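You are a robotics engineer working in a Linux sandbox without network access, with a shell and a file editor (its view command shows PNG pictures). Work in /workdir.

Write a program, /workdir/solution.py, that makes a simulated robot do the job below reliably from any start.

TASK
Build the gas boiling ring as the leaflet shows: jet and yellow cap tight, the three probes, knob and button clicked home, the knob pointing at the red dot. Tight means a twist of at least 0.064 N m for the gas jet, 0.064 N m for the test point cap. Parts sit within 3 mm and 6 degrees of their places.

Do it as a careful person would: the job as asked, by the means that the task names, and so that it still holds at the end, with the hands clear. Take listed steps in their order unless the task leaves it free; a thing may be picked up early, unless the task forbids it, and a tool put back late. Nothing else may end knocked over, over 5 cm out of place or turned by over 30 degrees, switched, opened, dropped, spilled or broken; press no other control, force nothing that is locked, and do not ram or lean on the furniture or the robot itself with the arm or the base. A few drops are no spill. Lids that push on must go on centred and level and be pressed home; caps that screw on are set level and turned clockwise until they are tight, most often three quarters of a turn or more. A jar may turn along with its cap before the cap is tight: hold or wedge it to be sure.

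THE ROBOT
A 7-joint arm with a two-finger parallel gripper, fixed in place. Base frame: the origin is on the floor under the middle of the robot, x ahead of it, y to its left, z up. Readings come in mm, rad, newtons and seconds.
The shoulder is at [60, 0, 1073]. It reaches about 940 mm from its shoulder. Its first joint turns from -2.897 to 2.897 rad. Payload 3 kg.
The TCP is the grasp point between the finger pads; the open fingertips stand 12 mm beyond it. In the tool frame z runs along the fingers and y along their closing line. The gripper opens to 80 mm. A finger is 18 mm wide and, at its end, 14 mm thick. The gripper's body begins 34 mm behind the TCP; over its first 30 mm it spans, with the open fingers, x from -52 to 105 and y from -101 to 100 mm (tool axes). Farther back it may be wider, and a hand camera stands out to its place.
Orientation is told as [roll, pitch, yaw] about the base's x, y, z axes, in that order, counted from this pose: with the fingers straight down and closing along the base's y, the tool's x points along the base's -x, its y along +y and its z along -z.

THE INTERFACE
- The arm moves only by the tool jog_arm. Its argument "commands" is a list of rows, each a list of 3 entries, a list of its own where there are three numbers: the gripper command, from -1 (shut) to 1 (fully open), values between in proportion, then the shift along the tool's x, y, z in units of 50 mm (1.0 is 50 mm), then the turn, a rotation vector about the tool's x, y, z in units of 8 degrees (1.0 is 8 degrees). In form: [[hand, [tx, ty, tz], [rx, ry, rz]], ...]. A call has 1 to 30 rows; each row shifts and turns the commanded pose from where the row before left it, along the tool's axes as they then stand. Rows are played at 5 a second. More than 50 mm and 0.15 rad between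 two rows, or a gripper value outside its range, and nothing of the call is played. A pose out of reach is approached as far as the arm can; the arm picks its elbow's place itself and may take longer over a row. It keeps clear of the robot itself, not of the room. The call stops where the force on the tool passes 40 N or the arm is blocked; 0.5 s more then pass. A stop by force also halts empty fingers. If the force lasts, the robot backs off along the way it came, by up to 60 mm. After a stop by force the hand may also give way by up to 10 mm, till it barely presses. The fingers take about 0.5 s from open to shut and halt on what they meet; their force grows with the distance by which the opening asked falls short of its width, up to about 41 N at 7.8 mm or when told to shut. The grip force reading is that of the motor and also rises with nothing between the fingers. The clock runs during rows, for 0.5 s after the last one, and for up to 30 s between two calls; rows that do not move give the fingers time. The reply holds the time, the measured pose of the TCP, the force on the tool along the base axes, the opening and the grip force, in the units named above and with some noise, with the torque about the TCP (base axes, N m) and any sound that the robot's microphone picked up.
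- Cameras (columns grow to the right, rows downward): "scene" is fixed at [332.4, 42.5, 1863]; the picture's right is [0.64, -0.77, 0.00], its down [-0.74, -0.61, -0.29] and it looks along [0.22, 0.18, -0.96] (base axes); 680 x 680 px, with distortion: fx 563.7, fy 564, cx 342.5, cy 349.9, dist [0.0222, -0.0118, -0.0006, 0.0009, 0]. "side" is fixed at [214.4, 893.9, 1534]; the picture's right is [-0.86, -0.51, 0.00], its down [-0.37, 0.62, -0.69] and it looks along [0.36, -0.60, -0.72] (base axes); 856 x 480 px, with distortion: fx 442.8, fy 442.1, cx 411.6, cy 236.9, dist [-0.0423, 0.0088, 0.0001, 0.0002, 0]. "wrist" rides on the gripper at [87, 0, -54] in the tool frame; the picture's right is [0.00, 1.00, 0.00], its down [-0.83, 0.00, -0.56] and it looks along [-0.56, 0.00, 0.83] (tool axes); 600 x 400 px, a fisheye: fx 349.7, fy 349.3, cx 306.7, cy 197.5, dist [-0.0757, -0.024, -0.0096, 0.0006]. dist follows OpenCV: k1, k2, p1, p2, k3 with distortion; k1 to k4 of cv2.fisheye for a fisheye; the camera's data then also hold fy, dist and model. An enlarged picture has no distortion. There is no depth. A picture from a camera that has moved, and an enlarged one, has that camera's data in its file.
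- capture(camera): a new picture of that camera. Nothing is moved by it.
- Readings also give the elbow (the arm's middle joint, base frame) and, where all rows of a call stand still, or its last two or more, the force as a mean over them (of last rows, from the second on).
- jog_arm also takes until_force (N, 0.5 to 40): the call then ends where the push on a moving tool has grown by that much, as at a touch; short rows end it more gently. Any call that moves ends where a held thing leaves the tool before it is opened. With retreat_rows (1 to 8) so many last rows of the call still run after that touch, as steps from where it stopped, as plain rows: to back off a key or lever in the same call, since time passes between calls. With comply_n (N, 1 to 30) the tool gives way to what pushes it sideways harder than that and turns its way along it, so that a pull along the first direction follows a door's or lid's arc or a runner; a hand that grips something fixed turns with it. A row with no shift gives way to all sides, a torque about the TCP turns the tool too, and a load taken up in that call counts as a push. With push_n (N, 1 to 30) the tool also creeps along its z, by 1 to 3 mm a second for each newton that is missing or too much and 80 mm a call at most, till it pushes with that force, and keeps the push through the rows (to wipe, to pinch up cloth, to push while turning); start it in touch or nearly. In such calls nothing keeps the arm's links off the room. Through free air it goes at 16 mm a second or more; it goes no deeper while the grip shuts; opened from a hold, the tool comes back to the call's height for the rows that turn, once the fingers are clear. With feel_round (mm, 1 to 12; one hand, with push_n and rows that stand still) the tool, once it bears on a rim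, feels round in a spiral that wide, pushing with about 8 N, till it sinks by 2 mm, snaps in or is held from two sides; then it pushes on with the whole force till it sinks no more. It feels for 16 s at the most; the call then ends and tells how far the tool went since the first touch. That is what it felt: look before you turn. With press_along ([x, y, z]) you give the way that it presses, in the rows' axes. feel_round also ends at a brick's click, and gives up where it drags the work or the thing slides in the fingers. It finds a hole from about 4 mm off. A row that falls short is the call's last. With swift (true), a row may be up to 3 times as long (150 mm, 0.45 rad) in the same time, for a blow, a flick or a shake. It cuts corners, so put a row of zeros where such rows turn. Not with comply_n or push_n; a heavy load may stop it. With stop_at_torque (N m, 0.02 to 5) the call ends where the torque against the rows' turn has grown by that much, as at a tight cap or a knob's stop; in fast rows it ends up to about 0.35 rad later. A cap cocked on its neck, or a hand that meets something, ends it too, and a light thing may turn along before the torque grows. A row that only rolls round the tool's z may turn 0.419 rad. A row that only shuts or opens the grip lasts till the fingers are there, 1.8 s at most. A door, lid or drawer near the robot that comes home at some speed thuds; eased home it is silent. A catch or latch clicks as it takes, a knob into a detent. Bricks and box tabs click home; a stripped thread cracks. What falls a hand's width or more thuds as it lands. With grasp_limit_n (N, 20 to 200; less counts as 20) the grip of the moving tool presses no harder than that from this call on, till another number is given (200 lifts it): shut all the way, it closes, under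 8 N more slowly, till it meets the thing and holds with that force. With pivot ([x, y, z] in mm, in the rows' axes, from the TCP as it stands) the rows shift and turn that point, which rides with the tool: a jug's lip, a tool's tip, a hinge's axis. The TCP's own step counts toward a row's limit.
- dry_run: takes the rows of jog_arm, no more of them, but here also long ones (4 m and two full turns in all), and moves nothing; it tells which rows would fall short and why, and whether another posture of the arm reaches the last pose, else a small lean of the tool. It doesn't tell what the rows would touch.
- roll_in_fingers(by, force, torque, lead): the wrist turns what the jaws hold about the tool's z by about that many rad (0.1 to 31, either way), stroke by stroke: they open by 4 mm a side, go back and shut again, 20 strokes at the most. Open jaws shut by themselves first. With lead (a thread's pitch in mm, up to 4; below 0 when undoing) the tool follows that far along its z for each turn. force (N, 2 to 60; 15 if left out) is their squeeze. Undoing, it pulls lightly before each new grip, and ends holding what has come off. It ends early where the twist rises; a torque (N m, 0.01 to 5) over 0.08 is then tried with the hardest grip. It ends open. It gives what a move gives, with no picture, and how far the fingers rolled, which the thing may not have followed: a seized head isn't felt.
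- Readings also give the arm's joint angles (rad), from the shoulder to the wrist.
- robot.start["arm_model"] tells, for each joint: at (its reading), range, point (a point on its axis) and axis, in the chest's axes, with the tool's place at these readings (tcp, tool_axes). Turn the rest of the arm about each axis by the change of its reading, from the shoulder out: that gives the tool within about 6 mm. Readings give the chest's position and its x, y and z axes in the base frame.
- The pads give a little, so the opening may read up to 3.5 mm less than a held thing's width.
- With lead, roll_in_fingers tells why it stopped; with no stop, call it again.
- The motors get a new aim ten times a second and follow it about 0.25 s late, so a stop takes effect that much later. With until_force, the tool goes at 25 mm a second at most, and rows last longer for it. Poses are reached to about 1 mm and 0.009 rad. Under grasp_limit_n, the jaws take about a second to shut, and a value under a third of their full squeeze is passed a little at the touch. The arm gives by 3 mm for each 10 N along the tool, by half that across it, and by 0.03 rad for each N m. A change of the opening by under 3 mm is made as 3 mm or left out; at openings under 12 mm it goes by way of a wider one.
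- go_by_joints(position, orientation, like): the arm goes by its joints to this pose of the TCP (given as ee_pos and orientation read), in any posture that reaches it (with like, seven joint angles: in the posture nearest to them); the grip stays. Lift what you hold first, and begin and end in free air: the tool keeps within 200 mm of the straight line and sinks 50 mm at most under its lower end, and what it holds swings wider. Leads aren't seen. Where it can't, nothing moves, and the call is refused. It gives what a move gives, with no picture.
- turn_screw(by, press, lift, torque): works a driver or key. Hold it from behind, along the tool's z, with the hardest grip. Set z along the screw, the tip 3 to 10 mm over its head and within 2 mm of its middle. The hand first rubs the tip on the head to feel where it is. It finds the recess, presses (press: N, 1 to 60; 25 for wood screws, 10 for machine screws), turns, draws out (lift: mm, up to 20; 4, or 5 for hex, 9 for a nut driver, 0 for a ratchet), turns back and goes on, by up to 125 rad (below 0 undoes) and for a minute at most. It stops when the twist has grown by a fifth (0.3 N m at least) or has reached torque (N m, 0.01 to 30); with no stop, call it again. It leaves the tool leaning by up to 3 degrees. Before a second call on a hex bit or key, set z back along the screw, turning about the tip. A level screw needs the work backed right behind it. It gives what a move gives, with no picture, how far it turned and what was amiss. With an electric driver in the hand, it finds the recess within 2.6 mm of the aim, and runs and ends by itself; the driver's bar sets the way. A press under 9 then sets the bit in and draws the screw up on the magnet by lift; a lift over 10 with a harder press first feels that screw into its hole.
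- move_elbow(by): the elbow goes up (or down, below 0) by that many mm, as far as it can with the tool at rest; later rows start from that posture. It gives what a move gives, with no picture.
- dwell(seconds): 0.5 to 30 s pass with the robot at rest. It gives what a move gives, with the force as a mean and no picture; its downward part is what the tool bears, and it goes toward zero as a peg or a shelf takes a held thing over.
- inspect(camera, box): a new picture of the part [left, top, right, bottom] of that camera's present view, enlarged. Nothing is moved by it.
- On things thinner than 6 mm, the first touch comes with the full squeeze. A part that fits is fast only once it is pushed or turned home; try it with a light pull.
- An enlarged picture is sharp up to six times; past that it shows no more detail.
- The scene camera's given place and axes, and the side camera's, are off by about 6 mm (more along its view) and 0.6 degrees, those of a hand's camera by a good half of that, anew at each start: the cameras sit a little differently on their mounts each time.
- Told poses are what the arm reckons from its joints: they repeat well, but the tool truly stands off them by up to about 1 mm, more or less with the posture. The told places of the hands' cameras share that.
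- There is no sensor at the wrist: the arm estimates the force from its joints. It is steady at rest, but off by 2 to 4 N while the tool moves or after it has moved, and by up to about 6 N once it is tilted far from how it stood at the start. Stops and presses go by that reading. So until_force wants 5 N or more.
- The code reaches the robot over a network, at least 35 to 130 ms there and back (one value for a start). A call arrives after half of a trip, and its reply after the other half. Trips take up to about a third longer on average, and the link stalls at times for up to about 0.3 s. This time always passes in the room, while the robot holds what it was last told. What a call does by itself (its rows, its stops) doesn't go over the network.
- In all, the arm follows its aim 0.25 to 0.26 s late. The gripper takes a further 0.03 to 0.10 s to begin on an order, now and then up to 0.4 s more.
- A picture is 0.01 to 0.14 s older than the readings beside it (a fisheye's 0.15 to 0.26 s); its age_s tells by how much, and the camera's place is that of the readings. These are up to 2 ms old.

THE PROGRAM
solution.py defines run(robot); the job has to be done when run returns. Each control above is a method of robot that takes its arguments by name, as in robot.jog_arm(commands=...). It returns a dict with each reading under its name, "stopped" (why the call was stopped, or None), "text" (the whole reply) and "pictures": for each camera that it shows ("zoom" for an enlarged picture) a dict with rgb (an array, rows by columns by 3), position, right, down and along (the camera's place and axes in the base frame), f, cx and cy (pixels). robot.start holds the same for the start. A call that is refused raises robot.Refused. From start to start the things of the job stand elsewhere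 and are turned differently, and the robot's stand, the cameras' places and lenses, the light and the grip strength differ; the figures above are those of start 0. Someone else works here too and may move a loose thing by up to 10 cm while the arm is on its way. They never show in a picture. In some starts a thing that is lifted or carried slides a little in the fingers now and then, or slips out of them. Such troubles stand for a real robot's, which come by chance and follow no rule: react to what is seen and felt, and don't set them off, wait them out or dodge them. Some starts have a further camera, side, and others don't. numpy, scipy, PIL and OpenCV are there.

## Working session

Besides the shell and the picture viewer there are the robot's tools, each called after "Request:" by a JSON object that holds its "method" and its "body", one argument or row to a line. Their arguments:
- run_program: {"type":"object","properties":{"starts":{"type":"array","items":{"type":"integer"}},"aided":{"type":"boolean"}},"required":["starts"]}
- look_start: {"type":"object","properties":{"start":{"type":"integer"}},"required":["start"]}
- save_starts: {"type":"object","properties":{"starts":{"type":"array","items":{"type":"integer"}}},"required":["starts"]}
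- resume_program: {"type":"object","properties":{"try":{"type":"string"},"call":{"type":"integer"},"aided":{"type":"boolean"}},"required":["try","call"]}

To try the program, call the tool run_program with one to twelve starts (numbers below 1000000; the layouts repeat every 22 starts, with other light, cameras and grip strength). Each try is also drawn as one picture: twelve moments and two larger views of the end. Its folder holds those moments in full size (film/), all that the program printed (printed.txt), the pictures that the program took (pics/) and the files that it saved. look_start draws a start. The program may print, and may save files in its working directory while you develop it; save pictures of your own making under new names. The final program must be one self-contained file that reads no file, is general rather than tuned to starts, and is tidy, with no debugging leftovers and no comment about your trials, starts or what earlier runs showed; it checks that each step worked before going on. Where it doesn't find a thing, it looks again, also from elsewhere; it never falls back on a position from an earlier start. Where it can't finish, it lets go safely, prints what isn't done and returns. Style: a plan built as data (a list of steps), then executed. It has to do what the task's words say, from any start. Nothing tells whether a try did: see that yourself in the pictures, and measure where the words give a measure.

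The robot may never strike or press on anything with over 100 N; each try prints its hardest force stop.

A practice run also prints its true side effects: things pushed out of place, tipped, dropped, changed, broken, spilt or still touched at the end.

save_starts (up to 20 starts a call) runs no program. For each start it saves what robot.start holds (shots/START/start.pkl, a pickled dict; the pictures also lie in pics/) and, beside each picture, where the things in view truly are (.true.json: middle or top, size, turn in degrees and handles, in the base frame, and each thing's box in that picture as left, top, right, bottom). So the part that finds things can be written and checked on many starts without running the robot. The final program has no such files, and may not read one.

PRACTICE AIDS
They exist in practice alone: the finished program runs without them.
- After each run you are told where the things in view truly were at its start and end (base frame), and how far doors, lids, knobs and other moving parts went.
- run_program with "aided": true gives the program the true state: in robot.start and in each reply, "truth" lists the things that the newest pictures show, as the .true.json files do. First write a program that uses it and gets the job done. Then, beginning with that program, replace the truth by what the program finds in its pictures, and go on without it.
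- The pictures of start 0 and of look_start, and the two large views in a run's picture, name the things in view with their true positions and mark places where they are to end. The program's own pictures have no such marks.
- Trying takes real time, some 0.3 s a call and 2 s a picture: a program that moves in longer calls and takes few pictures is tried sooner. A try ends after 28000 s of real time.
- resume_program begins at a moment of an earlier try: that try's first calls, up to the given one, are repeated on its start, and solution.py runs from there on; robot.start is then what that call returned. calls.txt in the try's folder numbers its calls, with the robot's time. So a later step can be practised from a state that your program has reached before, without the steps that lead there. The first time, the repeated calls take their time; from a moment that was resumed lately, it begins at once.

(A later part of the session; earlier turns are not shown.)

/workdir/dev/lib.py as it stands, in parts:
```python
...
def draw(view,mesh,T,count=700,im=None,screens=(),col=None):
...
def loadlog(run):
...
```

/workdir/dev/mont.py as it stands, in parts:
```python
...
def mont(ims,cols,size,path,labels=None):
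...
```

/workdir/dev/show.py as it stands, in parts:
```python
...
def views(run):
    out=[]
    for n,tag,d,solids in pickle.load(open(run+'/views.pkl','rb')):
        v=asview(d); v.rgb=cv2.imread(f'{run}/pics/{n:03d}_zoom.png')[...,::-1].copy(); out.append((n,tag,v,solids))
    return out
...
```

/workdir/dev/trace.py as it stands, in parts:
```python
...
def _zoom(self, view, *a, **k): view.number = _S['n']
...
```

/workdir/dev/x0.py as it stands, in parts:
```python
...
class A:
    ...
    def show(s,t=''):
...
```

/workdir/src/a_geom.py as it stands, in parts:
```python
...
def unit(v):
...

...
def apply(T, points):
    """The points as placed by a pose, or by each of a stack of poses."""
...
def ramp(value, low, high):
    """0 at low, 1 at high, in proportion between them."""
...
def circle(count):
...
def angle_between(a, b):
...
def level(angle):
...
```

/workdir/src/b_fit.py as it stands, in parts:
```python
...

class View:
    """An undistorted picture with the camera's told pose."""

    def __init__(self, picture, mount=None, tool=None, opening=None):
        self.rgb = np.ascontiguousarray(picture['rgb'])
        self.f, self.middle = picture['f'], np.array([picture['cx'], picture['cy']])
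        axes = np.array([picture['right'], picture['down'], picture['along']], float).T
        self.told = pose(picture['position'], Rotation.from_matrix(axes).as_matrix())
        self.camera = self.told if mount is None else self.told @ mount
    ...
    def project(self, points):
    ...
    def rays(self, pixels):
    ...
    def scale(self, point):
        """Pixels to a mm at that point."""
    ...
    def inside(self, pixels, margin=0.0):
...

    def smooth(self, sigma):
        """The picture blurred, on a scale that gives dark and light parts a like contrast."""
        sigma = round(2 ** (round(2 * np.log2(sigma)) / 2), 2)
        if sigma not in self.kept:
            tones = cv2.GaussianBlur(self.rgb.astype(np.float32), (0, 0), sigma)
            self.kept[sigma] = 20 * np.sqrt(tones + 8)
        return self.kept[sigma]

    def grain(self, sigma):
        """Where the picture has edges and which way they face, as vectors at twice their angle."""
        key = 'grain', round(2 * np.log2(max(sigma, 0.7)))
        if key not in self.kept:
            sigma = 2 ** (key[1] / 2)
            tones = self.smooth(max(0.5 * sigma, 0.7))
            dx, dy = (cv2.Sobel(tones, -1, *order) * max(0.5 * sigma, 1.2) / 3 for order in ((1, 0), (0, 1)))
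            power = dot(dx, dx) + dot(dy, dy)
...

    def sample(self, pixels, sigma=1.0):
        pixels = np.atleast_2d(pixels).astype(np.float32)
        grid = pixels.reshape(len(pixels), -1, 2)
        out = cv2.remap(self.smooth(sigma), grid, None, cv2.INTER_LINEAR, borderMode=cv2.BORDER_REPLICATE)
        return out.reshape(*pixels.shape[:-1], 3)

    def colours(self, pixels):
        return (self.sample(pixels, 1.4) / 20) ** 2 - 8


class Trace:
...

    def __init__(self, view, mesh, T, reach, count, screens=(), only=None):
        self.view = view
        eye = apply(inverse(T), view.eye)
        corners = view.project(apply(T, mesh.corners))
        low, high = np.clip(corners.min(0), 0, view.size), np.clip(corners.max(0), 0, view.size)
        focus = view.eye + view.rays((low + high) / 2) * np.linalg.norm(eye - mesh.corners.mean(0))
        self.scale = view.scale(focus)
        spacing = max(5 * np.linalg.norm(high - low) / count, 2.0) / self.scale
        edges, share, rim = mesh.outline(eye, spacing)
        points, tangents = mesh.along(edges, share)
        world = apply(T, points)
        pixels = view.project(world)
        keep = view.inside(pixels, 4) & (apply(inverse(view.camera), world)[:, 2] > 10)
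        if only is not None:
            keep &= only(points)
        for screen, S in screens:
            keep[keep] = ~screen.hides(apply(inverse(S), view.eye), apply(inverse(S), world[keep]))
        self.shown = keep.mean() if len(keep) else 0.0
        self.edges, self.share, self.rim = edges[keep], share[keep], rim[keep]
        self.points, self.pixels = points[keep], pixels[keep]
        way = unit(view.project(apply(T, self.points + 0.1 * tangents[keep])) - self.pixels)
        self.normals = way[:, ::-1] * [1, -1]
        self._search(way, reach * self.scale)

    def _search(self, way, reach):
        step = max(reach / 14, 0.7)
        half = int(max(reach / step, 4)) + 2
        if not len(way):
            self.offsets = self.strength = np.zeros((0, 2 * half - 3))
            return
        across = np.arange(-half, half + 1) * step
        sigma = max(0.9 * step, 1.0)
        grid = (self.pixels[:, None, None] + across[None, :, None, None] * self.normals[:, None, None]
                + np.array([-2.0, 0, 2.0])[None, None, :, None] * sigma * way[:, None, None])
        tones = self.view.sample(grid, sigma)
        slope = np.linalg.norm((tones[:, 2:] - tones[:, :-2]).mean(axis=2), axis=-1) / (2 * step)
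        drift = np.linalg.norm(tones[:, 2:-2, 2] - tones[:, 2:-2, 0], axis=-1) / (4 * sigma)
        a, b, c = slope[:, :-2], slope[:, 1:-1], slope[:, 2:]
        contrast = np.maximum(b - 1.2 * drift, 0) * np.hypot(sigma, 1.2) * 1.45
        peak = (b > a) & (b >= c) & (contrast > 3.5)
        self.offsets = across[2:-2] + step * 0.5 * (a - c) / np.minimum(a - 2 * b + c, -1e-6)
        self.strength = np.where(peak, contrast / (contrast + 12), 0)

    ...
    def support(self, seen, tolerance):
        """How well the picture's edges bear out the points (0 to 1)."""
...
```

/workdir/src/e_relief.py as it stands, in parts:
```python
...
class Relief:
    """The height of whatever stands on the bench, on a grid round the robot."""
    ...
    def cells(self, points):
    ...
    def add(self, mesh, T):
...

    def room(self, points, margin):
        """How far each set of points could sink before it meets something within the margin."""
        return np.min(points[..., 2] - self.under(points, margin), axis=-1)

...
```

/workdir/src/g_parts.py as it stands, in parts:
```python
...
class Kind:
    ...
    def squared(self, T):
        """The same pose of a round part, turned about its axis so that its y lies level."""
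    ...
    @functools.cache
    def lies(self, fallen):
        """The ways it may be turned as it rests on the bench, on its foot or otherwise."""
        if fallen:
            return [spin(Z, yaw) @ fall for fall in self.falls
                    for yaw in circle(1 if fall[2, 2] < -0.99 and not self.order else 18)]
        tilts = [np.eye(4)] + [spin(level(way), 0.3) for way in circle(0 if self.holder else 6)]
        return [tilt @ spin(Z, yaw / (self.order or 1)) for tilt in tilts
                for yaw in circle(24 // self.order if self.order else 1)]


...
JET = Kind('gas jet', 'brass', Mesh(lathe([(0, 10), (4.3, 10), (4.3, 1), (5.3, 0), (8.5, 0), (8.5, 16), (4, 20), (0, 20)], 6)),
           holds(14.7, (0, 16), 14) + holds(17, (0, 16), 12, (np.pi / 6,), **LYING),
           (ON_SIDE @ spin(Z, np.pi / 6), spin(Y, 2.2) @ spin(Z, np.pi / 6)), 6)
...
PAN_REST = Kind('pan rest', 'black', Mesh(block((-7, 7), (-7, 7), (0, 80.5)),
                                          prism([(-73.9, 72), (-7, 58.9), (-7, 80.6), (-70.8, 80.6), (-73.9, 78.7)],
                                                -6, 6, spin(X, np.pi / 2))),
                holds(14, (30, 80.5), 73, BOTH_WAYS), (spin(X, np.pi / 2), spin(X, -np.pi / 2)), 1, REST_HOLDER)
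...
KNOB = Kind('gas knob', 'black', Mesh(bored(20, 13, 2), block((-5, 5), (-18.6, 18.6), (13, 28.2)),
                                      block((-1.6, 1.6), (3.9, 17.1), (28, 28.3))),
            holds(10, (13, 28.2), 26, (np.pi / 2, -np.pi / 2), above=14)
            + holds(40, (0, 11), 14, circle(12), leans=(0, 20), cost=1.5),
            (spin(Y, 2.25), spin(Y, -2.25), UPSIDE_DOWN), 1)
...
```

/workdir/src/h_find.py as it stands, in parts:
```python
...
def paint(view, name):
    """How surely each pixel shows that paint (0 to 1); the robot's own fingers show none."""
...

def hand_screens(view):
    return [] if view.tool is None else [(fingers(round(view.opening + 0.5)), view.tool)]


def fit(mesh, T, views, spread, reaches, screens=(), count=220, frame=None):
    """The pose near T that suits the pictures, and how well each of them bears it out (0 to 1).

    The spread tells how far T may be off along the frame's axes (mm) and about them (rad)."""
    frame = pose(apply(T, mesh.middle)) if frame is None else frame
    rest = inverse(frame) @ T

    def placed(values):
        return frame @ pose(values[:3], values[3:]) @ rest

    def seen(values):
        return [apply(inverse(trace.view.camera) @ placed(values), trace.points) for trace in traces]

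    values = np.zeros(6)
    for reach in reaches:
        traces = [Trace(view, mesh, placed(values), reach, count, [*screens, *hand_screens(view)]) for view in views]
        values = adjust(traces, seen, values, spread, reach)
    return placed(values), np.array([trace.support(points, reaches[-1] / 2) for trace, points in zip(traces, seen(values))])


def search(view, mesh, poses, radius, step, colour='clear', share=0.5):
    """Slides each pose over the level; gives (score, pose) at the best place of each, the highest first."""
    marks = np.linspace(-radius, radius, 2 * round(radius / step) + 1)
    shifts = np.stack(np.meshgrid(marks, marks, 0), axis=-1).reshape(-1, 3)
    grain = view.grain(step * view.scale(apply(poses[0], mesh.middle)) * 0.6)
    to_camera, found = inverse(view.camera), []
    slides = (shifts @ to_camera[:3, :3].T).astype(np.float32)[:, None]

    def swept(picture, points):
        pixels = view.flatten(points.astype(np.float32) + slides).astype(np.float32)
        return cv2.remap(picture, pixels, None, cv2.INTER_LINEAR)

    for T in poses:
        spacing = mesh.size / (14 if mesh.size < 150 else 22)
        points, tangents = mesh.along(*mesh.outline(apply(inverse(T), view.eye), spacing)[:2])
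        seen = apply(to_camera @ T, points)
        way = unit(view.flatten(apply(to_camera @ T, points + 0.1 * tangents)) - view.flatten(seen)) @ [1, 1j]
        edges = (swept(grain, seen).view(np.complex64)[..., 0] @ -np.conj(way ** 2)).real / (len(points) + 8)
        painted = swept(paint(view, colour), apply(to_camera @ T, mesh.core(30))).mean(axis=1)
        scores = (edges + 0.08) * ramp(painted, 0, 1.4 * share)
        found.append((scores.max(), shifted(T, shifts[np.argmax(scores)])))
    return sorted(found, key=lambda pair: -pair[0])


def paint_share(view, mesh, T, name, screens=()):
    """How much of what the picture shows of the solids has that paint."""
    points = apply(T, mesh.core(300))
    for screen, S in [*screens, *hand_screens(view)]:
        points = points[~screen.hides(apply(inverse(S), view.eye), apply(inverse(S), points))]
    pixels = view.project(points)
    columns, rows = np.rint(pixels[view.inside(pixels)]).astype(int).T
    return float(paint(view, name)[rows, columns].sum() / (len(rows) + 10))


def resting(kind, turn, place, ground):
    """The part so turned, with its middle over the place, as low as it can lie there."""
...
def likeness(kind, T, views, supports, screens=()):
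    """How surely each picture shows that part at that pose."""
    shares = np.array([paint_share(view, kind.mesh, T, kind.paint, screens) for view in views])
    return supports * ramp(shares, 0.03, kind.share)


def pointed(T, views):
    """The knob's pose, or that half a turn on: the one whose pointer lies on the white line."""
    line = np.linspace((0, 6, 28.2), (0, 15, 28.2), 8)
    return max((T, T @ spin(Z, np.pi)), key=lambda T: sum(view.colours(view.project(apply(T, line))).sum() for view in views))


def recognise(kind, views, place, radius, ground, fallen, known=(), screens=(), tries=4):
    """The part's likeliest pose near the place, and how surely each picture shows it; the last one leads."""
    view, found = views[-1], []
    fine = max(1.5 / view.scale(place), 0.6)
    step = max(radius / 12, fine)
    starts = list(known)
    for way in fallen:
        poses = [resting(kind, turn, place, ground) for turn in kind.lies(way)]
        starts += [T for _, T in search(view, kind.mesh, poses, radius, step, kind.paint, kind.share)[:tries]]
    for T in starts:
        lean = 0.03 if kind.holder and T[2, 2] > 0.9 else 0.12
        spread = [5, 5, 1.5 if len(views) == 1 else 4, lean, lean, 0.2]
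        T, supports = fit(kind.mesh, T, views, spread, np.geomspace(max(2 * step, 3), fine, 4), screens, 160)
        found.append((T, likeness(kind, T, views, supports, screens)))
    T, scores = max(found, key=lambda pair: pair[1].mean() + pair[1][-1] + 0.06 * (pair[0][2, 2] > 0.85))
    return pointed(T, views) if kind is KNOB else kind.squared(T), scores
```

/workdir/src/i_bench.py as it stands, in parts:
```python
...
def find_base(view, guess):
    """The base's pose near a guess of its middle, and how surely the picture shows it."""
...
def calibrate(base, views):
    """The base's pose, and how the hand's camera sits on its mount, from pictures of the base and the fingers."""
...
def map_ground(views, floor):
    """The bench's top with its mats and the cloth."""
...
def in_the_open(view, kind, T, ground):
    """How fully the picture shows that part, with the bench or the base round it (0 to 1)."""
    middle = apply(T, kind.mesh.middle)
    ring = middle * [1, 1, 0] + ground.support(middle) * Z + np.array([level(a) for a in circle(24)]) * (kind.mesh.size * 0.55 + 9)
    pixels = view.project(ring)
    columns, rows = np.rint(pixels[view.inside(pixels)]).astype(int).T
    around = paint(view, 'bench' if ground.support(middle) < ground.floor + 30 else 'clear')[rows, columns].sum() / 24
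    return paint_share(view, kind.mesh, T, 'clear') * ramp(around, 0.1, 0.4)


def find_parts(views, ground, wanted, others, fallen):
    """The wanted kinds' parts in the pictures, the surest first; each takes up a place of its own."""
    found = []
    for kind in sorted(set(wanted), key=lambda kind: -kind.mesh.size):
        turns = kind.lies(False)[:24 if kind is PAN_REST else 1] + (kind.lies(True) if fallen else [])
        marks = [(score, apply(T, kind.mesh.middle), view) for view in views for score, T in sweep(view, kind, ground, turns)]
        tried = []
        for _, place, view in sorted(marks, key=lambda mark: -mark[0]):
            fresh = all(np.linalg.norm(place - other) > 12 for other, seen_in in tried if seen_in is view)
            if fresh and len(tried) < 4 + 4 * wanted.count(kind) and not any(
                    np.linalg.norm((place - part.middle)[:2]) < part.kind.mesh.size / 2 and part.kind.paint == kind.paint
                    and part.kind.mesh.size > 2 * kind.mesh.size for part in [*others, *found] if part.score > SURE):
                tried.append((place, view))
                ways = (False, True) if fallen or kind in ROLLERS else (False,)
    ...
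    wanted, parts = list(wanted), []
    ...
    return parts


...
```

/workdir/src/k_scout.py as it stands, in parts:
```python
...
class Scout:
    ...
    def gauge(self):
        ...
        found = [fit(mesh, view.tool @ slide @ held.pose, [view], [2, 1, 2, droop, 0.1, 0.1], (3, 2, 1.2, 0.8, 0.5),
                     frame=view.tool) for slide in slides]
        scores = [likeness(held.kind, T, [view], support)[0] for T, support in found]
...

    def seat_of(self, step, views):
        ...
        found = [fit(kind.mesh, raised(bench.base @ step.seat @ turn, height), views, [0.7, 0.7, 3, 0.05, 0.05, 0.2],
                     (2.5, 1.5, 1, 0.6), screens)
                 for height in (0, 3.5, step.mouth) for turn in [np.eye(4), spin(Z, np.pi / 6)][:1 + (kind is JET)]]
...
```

View /workdir/v/a.png

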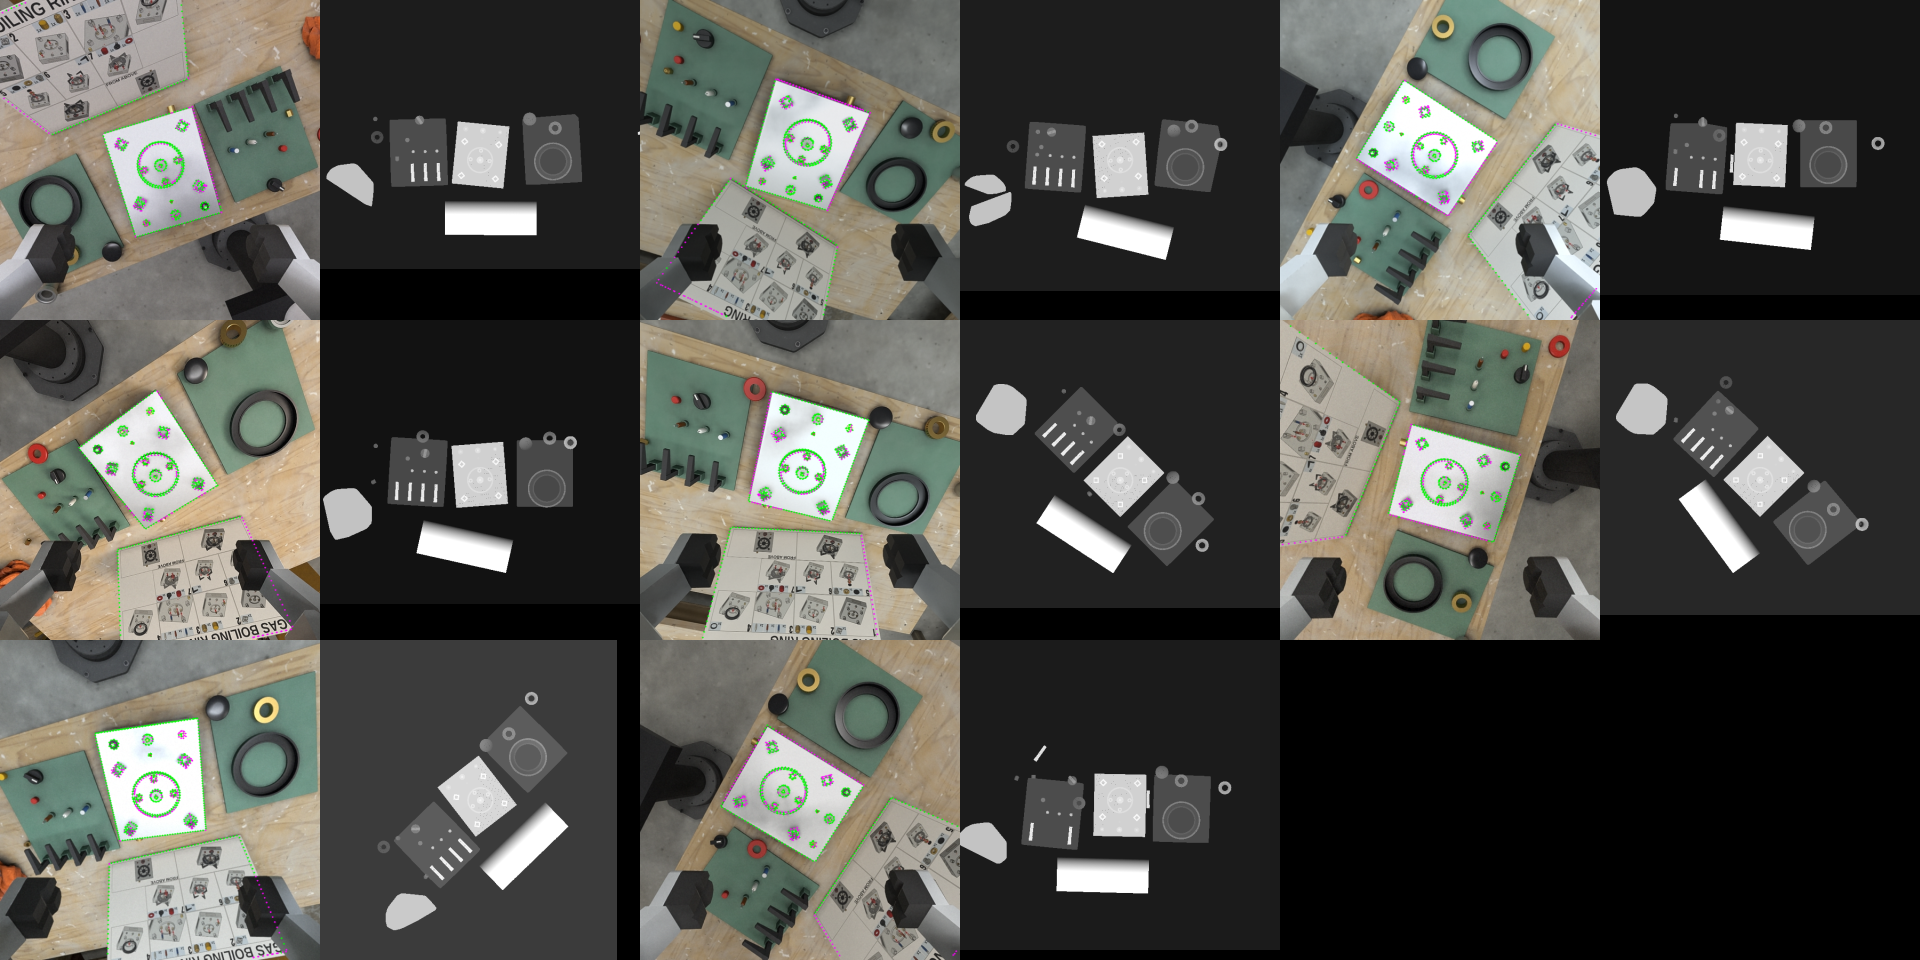

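```bash
cd /workdir && ls runs/015_start3/pics | grep png | tr '\n' ' '; head -12 runs/015_start3/calls.txt; python - <<'E'
import pickle
print([(n,t) for n,t,_,_ in pickle.load(open('/workdir/runs/015_start3/views.pkl','rb'))])
E
```

```text
000_scene.png 000_side.png 000_wrist.png 002_zoom.png 005_zoom.png 007_zoom.png 011_zoom.png 014_zoom.png 017_zoom.png 021_zoom.png 023_zoom.png 027_zoom.png 030_zoom.png 034_zoom.png 036_zoom.png 039_zoom.png 041_zoom.png 044_zoom.png 049_zoom.png 054_zoom.png 059_zoom.png 064_zoom.png 069_zoom.png 074_zoom.png 1 2.6 s jog_arm
2 2.7 s inspect
3 8.3 s jog_arm
4 8.4 s inspect
5 13.2 s jog_arm
6 13.3 s inspect
7 18.8 s jog_arm
8 21.8 s jog_arm
9 21.9 s inspect
10 25.7 s jog_arm
11 25.8 s inspect
12 32.2 s jog_arm
[(2, 'base'), (4, 'base'), (6, 'base'), (9, 'cal'), (11, 'cal'), (13, 'cal'), (16, 'tile'), (18, 'tile'), (21, 'tile'), (24, 'tile'), (26, 'refine'), (28, 'refine'), (30, 'refine'), (32, 'refine'), (34, 'refine'), (38, 'refine'), (42, 'refine'), (46, 'refine'), (50, 'refine'), (54, 'refine'), (58, 'refine')]
```

```bash
cd /workdir && python - <<'E'
s=open('dev/show.py').read()
s=s.replace("    out=[]\n","    out=[]; calls=[int(l.split()[0]) for l in open(run+'/calls.txt') if 'inspect' in l]; pngs=sorted(glob.glob(run+'/pics/*_zoom.png'),key=lambda p:int(os.path.basename(p).split('_')[0])); file=dict(zip(calls[-len(pngs):],pngs))\n")
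s=s.replace("f'{run}/pics/{n:03d}_zoom.png'","file[n]")
open('dev/show.py','w').write(s)
E
python dev/show.py 015 cal,tile,30,34,38,42,46 4 480
```

```text
(no output)
```

View /workdir/v/a.png

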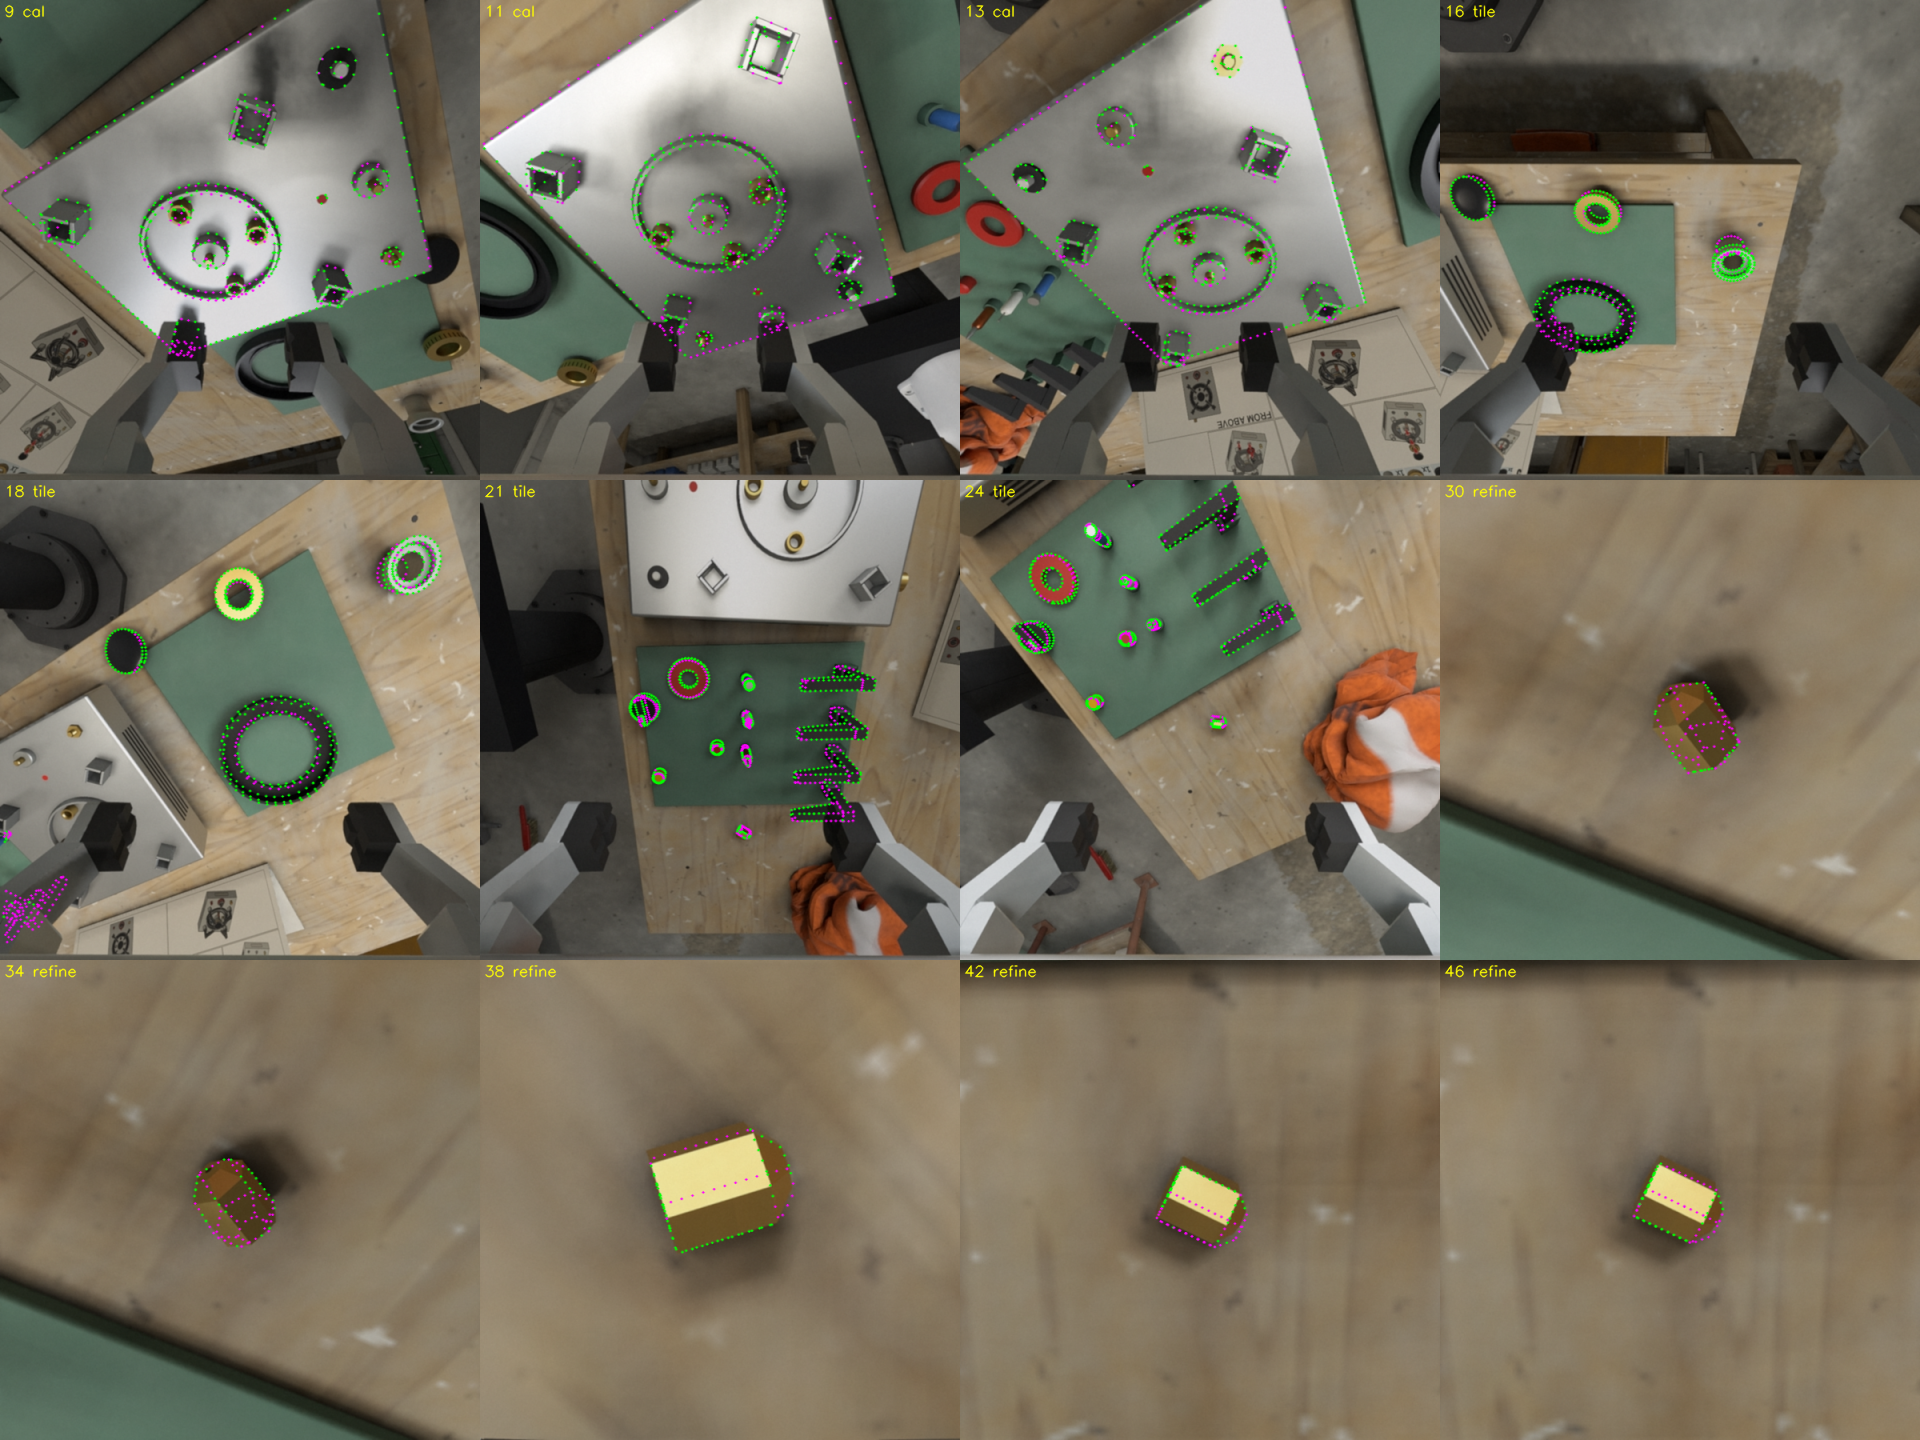

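```bash
cd /workdir && cat > dev/t5.py <<'E'
from show import *
V={n:v for n,t,v,s in views('runs/015_start3')}
g=Relief(739.8); place=np.array([525,-287,747.]); ims=[]
for n in (30,38,42):
    view=V[n]; kind=JET
    fine = max(1.5 / view.scale(place), 0.6); step = max(20 / 12, fine)
    poses=[resting(kind,t,place,g) for t in kind.lies(True)]
    R=search(view,kind.mesh,poses,20,step,kind.paint,kind.share)
    for s,T in R[:4]:
        T2,sup=fit(kind.mesh,T,[view],[5,5,1.5,.12,.12,.2],np.geomspace(max(2*step,3),fine,4),(),160)
        print(n,f'{s:.2f}',apply(T,kind.mesh.middle),T[:3,2],'->',apply(T2,kind.mesh.middle),T2[:3,2],T2[:3,0],sup,paint_share(view,kind.mesh,T2,'brass'))
        h=view.size[0]//2; im=draw(view,kind.mesh,T,100,col=(255,0,0)); ims.append(draw(view,kind.mesh,T2,100,im)[h-200:h+200,h-200:h+200])
    ims.append(np.uint8(paint(view,'brass')*255)[h-200:h+200,h-200:h+200])
mont(ims,5,320,'v/a.png')
E
python dev/t5.py
```

```text
30 0.30 [ 526.67 -290.33  747.16] [0.94 0.34 0.  ] -> [ 525.74 -289.3   747.27] [ 0.92  0.39 -0.02] [-0.22  0.47 -0.86] [0.14] 0.8027096390724182
30 0.30 [ 526.67 -290.33  747.16] [-0.94 -0.34  0.  ] -> [ 525.85 -289.41  747.25] [-0.93 -0.36  0.06] [ 0.13 -0.48 -0.87] [0.18] 0.7821435928344727
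30 0.28 [ 525.   -290.33  747.16] [-0.5  -0.87  0.  ] -> [ 525.05 -291.3   747.12] [-0.49 -0.87 -0.03] [ 0.45 -0.22 -0.87] [0.1] 0.7619944214820862
30 0.28 [ 526.67 -285.33  747.16] [ 0.94 -0.34  0.  ] -> [ 525.73 -285.75  747.2 ] [ 0.89 -0.46  0.  ] [ 0.23  0.44 -0.87] [0.14] 0.9645161032676697
38 0.38 [ 523.33 -290.33  747.16] [ 0.77 -0.64  0.  ] -> [ 524.79 -288.97  747.16] [ 0.89 -0.46  0.02] [ 0.23  0.42 -0.88] [0.41] 0.9068463444709778
38 0.37 [ 525.   -288.67  747.16] [ 0.94 -0.34  0.  ] -> [ 525.3  -287.98  747.45] [ 0.89 -0.46  0.02] [ 0.3   0.55 -0.78] [0.44] 0.9573407769203186
38 0.31 [ 521.67 -288.67  747.16] [-0.94  0.34  0.  ] -> [ 521.22 -287.13  747.13] [-0.89  0.46 -0.01] [-0.23 -0.47 -0.85] [0.31] 0.7775306701660156
38 0.31 [ 525.   -287.    747.16] [-1.  0.  0.] -> [ 525.78 -287.05  747.24] [-0.99 -0.13  0.  ] [ 0.06 -0.5  -0.86] [0.09] 0.8456238508224487
42 0.44 [ 525.   -288.67  747.16] [ 0.94 -0.34  0.  ] -> [ 526.2  -288.35  747.03] [ 0.9  -0.42  0.1 ] [ 0.34  0.55 -0.77] [0.4] 0.8675523400306702
42 0.40 [ 523.33 -288.67  747.16] [ 0.77 -0.64  0.  ] -> [ 525.22 -288.92  747.24] [ 0.89 -0.46 -0.  ] [ 0.22  0.43 -0.88] [0.32] 0.808851957321167
42 0.34 [ 521.67 -288.67  747.16] [-0.94  0.34  0.  ] -> [ 521.89 -287.2   747.23] [-0.89  0.45 -0.05] [-0.19 -0.49 -0.85] [0.3] 0.7332060933113098
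42 0.33 [ 523.33 -288.67  747.16] [-0.5  -0.87  0.  ] -> [ 524.12 -289.11  747.1 ] [-0.42 -0.9   0.09] [ 0.41 -0.28 -0.87] [0.17] 0.7650380730628967
```

View /workdir/v/a.png

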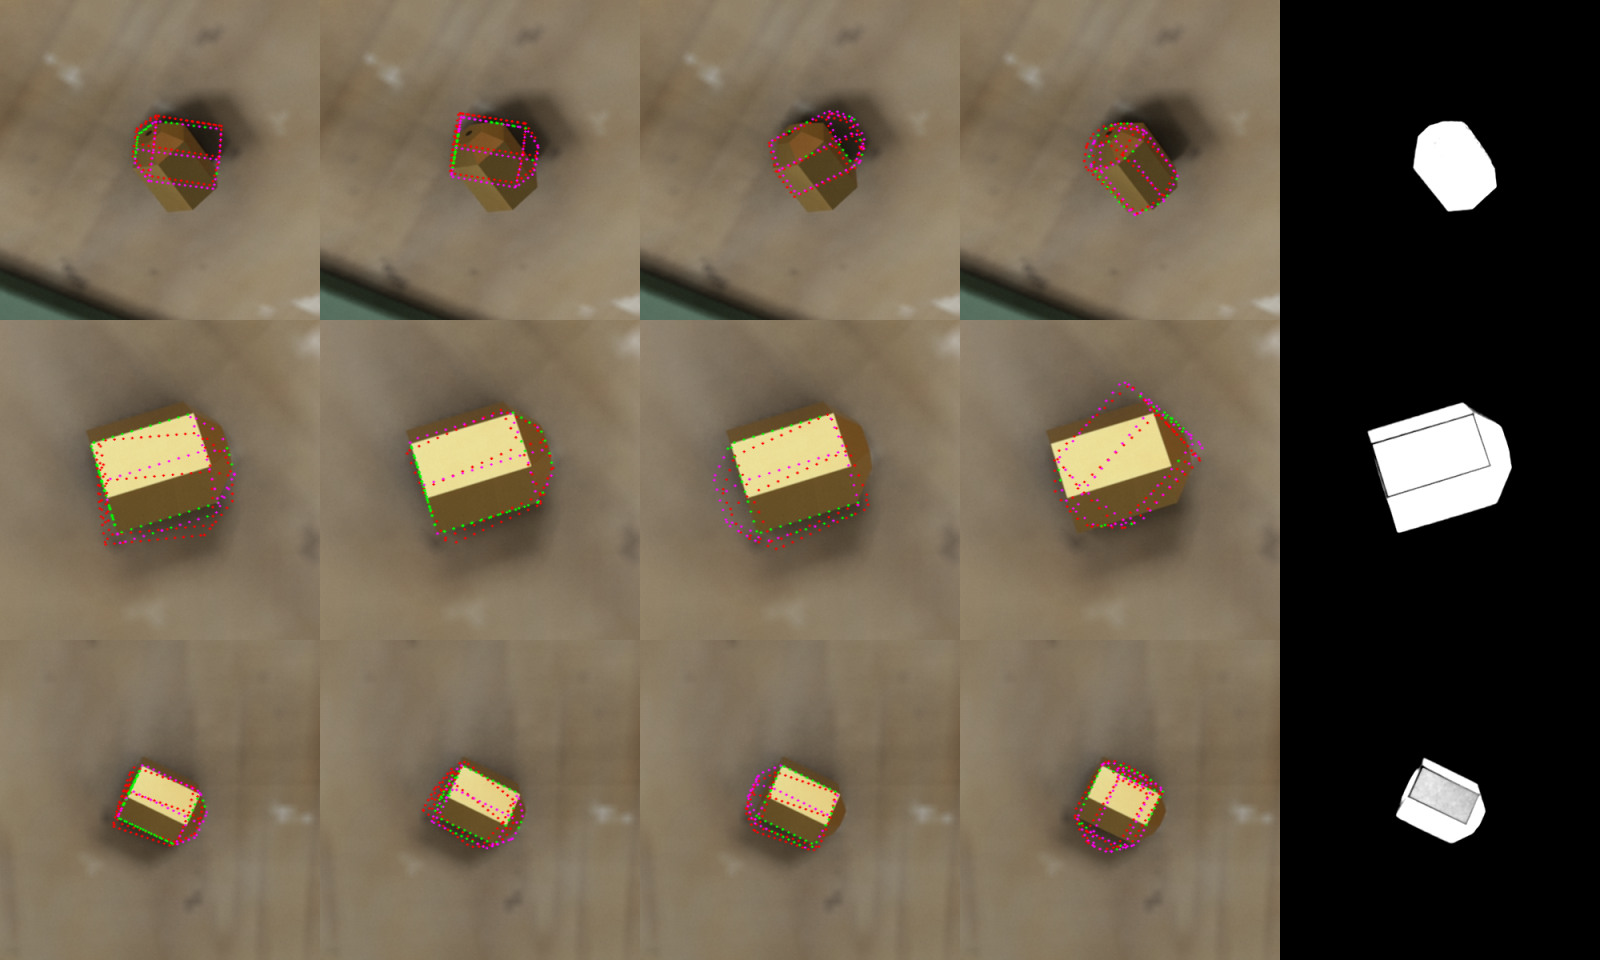

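```bash
cd /workdir && python - <<'E'
def sub(path,a,b):
    s=open(path).read(); assert s.count(a)==1,(path,a,s.count(a)); open(path,'w').write(s.replace(a,b))
p='src/b_fit.py'
sub(p,'''    def smooth(self, sigma):
        """The picture blurred, on a scale that gives dark and light parts a like contrast."""
        sigma = round(2 ** (round(2 * np.log2(sigma)) / 2), 2)
        if sigma not in self.kept:
            tones = cv2.GaussianBlur(self.rgb.astype(np.float32), (0, 0), sigma)
            self.kept[sigma] = 20 * np.sqrt(tones + 8)
        return self.kept[sigma]

    def grain(self, sigma):
        """Where the picture has edges and which way they face, as vectors at twice their angle."""
        key = 'grain', round(2 * np.log2(max(sigma, 0.7)))
        if key not in self.kept:
            sigma = 2 ** (key[1] / 2)
            tones = self.smooth(max(0.5 * sigma, 0.7))
''','''    def smooth(self, sigma, colour=None):
        """The picture blurred, with a like contrast in dark and light parts; a vivid paint is a layer of its own."""
        sigma = round(2 ** (round(2 * np.log2(sigma)) / 2), 2)
        key = sigma, colour if colour in VIVID else None
        if key not in self.kept and key[1]:
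            self.kept[key] = np.dstack([self.smooth(sigma), 70 * cv2.GaussianBlur(paint(self, colour), (0, 0), sigma)])
        elif key not in self.kept:
            self.kept[key] = 20 * np.sqrt(cv2.GaussianBlur(self.rgb.astype(np.float32), (0, 0), sigma) + 8)
        return self.kept[key]

    def grain(self, sigma, colour):
        """Where the picture has edges and which way they face, as vectors at twice their angle."""
        key = 'grain', round(2 * np.log2(max(sigma, 0.7))), colour if colour in VIVID else None
        if key not in self.kept:
            sigma = 2 ** (key[1] / 2)
            tones = self.smooth(max(0.5 * sigma, 0.7), colour)
''')
sub(p,'''    def sample(self, pixels, sigma=1.0):
        pixels = np.atleast_2d(pixels).astype(np.float32)
        grid = pixels.reshape(len(pixels), -1, 2)
        out = cv2.remap(self.smooth(sigma), grid, None, cv2.INTER_LINEAR, borderMode=cv2.BORDER_REPLICATE)
        return out.reshape(*pixels.shape[:-1], 3)

    def colours(self, pixels):
        return (self.sample(pixels, 1.4) / 20) ** 2 - 8
''','''    def sample(self, pixels, sigma=1.0, colour=None):
        grid = pixels.astype(np.float32).reshape(len(pixels), -1, 2)
        out = cv2.remap(self.smooth(sigma, colour), grid, None, cv2.INTER_LINEAR, borderMode=cv2.BORDER_REPLICATE)
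        return out.reshape(*pixels.shape[:-1], -1)
''')
sub(p,'''count, screens=(), only=None):
        self.view = view''','''count, screens=(), colour=None):
        self.view, self.colour = view, colour''')
sub(p,'''        if only is not None:
            keep &= only(points)
''','')
sub(p,'tones = self.view.sample(grid, sigma)','tones = self.view.sample(grid, sigma, self.colour)')
sub(p,'''class View:''','''VIVID = ('red', 'yellow', 'brass', 'copper', 'blue')


class View:''')
p='src/h_find.py'
sub(p,'count=220, frame=None):','count=220, frame=None, colour=None):')
sub(p,'[*screens, *hand_screens(view)]) for view in views]\n        values','[*screens, *hand_screens(view)], colour) for view in views]\n        values')
sub(p,'mesh.middle)) * 0.6)','mesh.middle)) * 0.6, colour)')
sub(p,'''        scores = (edges + 0.08) * ramp(painted, 0, 1.4 * share)
''','''        scores = (edges + 0.08) * ramp(painted, 0, 1.4 * share)
        if colour in VIVID:
            scores *= painted * (1 - swept(paint(view, colour), apply(to_camera, halo(view, mesh, T))).mean(axis=1)) ** 2
''')
sub(p,'''def search(''','''def halo(view, mesh, T):
    """Points just outside the solids, as the camera sees them."""
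    middle = apply(T, mesh.middle)
    hull = cv2.convexHull(view.project(apply(T, mesh.corners)).astype(np.float32))[:, 0]
    hull = np.vstack([hull, hull[:1]])
    ends = np.r_[0, np.cumsum(np.linalg.norm(np.diff(hull, axis=0), axis=1))]
    pixels = np.array([np.interp(np.linspace(0, ends[-1], 24, False), ends, values) for values in hull.T]).T
    pixels += unit(pixels - hull.mean(axis=0)) * (1 + 0.8 * view.scale(middle))
    return view.eye + view.rays(pixels) * np.linalg.norm(middle - view.eye)


def search(''')
sub(p,'''    pixels = view.project(points)
    columns, rows = np.rint(pixels[view.inside(pixels)]).astype(int).T
    return float(paint(view, name)[rows, columns].sum() / (len(rows) + 10))
''','''    values = paint_at(view, name, points)
    return float(values.sum() / (len(values) + 10))
''')
sub(p,'''def hand_screens(''','''def paint_at(view, name, points):
    """The same at those of the points that lie in the picture."""
    pixels = view.project(points)
    columns, rows = np.rint(pixels[view.inside(pixels)]).astype(int).T
    return paint(view, name)[rows, columns]


def hand_screens(''')
sub(p,'''    shares = np.array([paint_share(view, kind.mesh, T, kind.paint, screens) for view in views])
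    return supports * ramp(shares, 0.03, kind.share)
''','''    shares = np.array([paint_share(view, kind.mesh, T, kind.paint, screens) for view in views])
    spills = np.array([paint_at(view, kind.paint, halo(view, kind.mesh, T)).sum() / 24 for view in views])
    return supports * ramp(shares, 0.03, kind.share) * (1 - spills * (kind.paint in VIVID))
''')
sub(p,'view.colours(view.project(apply(T, line))).sum()','view.sample(view.project(apply(T, line))).sum()')
s=open(p).read(); i=s.index('def recognise(')
s=s[:i]+'''def recognise(kind, views, place, radius, ground, fallen, known=(), screens=(), tries=4):
    """The part's likeliest pose near the place, and how surely each picture shows it; the last one leads."""
    view = views[-1]
    fine = max(1.5 / view.scale(place), 0.6)
    step = max(radius / 14, fine)
    flat = kind.holder or ground.is_flat(place, 0.5 * kind.mesh.size + 6)

    def fitted(T, lean, reach):
        spread = [5, 5, 1.5 if len(views) == 1 else 4, lean, lean, 0.2]
        T, supports = fit(kind.mesh, T, views, spread, np.geomspace(reach, fine, 3), screens, 160, colour=kind.paint)
        scores = likeness(kind, T, views, supports, screens)
        return scores.mean() + scores[-1] + 0.06 * (T[2, 2] > 0.85), T, scores

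    found = [fitted(T, 0.1, 3) for T in known]
    for way in fallen:
        poses = [resting(kind, turn, place, ground) for turn in kind.lies(way, bool(flat))]
        found += [fitted(T, 0.015 if flat else 0.12, max(1.5 * step, 2))
                  for _, T in search(view, kind.mesh, poses, radius, step, kind.paint, kind.share)[:tries]]
    worth, T, scores = max(found, key=lambda entry: entry[0])
    _, T, scores = max((worth + 0.02, T, scores), fitted(T, 0.1, 2), key=lambda entry: entry[0])
    return pointed(T, views) if kind is KNOB else kind.squared(T), scores
'''
open(p,'w').write(s)
p='src/g_parts.py'
sub(p,'def lies(self, fallen):','def lies(self, fallen, flat=True):')
sub(p,'circle(0 if self.holder else 6)','circle(0 if flat else 6)')
sub(p,'circle(1 if fall[2, 2] < -0.99 and not self.order else 18)','circle(1 if fall[2, 2] < -0.99 and not self.order else 24)')
sub('src/e_relief.py','''    def room(self''','''    def is_flat(self, point, radius):
        ring = np.array([level(a) * share for a in circle(16) for share in (0.5, 1)])
        return np.ptp(self.heights[self.cells(point + radius * ring)]) < 0.5

    def room(self''')
p='src/i_bench.py'
sub(p,'''    pixels = view.project(ring)
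    columns, rows = np.rint(pixels[view.inside(pixels)]).astype(int).T
    around = paint(view, 'bench' if ground.support(middle) < ground.floor + 30 else 'clear')[rows, columns].sum() / 24
''','''    around = paint_at(view, 'bench' if ground.support(middle) < ground.floor + 30 else 'clear', ring).sum() / 24
''')
sub(p,"kind.lies(False)[:24 if kind is PAN_REST else 1] + (kind.lies(True) if fallen else [])","kind.lies(False)[:24 if kind is PAN_REST else 1] + (kind.lies(True)[::2] if fallen else [])")
p='src/k_scout.py'
sub(p,"frame=view.tool) for","frame=view.tool, colour=held.kind.paint) for")
sub(p,"(2.5, 1.5, 1, 0.6), screens)","(2.5, 1.5, 1, 0.6), screens, colour=kind.paint)")
E
cat > dev/t6.py <<'E'
from show import *
KK={k.name:k for k in list(globals().values()) if isinstance(k,Kind)}
ims=[];rng=np.random.default_rng(0)
V={n:v for n,t,v,s in views('runs/015_start3')}
g=Relief(739.8)
for n in (30,38,42):
    T,s=recognise(JET,[V[n]],np.array([527,-283,747.]),20,g,(False,True)); print(n,apply(T,JET.mesh.middle),T[2,:3],s)
for r in sorted(glob.glob('runs/01[34]_start*')):
    L,truth=loadlog(r)
    b=[t for t in truth if t['name']=='gas boiling ring'][0]
    T,s=find_base(L[0][1],np.array([b['centre'][0]+70,b['centre'][1]-60,810]))
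    base,M,sc=calibrate(T,[v for n,v in L if n in('over','base')]+[v for n,v in L if n=='tile'][1:3])
    for n,v in L: v.camera=v.told@M
    g=map_ground([v for n,v in L if n=='tile'],740.)
    row=[];t0=time.time()
    for name in KK:
        vs=[v for n,v in L if n==name]
        if not vs: continue
        t=[t for t in truth if t['name']==name][0]; k=KK[name]; known=[]
        for i in range(len(vs)):
            T,s=recognise(k,vs[:i+1],np.add(t['centre'],rng.normal(0,3,3)),20 if i==0 else 8,g,(False,True),known); known=[T]
            row.append(f"{name[-4:]}:{s[-1]:.2f}/{np.linalg.norm(apply(T,k.mesh.middle)-t['centre']):.0f}/{np.degrees(angle_between(T[:3,2],Z))-t['tilt']:.0f}")
            if k is JET:
                h=vs[i].project(apply(T,k.mesh.middle)).astype(int); w=int(vs[i].scale(T[:3,3])*18); ims.append(draw(vs[i],k.mesh,T,100)[max(h[1]-w,0):h[1]+w,max(h[0]-w,0):h[0]+w])
            vs[i].kept={}
    print(r[-7:],' '.join(row),round(time.time()-t0))
mont(ims,8,200,'v/a.png')
E
python dev/t6.py
```

```text
30 [ 525.42 -286.46  747.39] [-0.84  0.54 -0.01] [0.18]
38 [ 525.83 -286.95  748.34] [-0.9   0.43  0.02] [0.49]
42 [ 525.97 -287.05  747.67] [-0.9   0.43  0.02] [0.34]
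_start0  jet:0.32/2/0  jet:0.22/2/0 iter:0.48/1/1 body:0.61/1/-1 body:0.56/1/-0 ring:0.54/2/0  cap:0.77/1/1 ezel:0.68/1/0 knob:0.62/1/0 3
_start4  jet:0.47/2/3  jet:0.52/2/0 iter:0.52/2/1 body:0.64/1/-1 body:0.46/1/-0 ring:0.51/2/10  cap:0.79/2/0 ezel:0.65/1/0 knob:0.56/1/1 3
start10  jet:0.35/1/2  jet:0.30/1/1 iter:0.58/1/1 body:0.68/2/1 body:0.36/2/1 ring:0.47/1/0  cap:0.46/2/2 ezel:0.66/2/0 knob:0.43/0/-1 4
start14  jet:0.38/1/-3  jet:0.20/2/-0 iter:0.54/1/0 body:0.71/1/0 body:0.50/1/1 ring:0.53/2/-1  cap:0.73/1/2 ezel:0.63/1/-0 knob:0.66/1/0 3
start18  jet:0.38/2/-1  jet:0.20/2/-1 iter:0.60/2/1 body:0.70/1/0 body:0.63/1/0 ring:0.58/2/0  cap:0.66/2/-1 ezel:0.58/1/-1 knob:0.62/1/0 3
_start2  jet:0.34/1/-3  jet:0.10/1/-0 iter:0.42/1/0 body:0.62/2/-0 body:0.58/2/0 ring:0.47/3/3  cap:0.69/2/-0 ezel:0.64/2/0 knob:0.50/2/1 4
_start8  jet:0.25/4/-107  jet:0.21/4/-1 iter:0.49/3/0 body:0.66/7/1 body:0.07/7/1 ring:0.34/6/1  cap:0.34/5/11 ezel:0.64/4/178 knob:0.33/3/1 3
_start9  jet:0.34/2/-0  jet:0.22/2/-0 iter:0.55/1/0 body:0.69/2/0 body:0.34/2/1 ring:0.45/2/0  cap:0.65/2/-14 ezel:0.55/1/0 knob:0.38/1/-1 4
```

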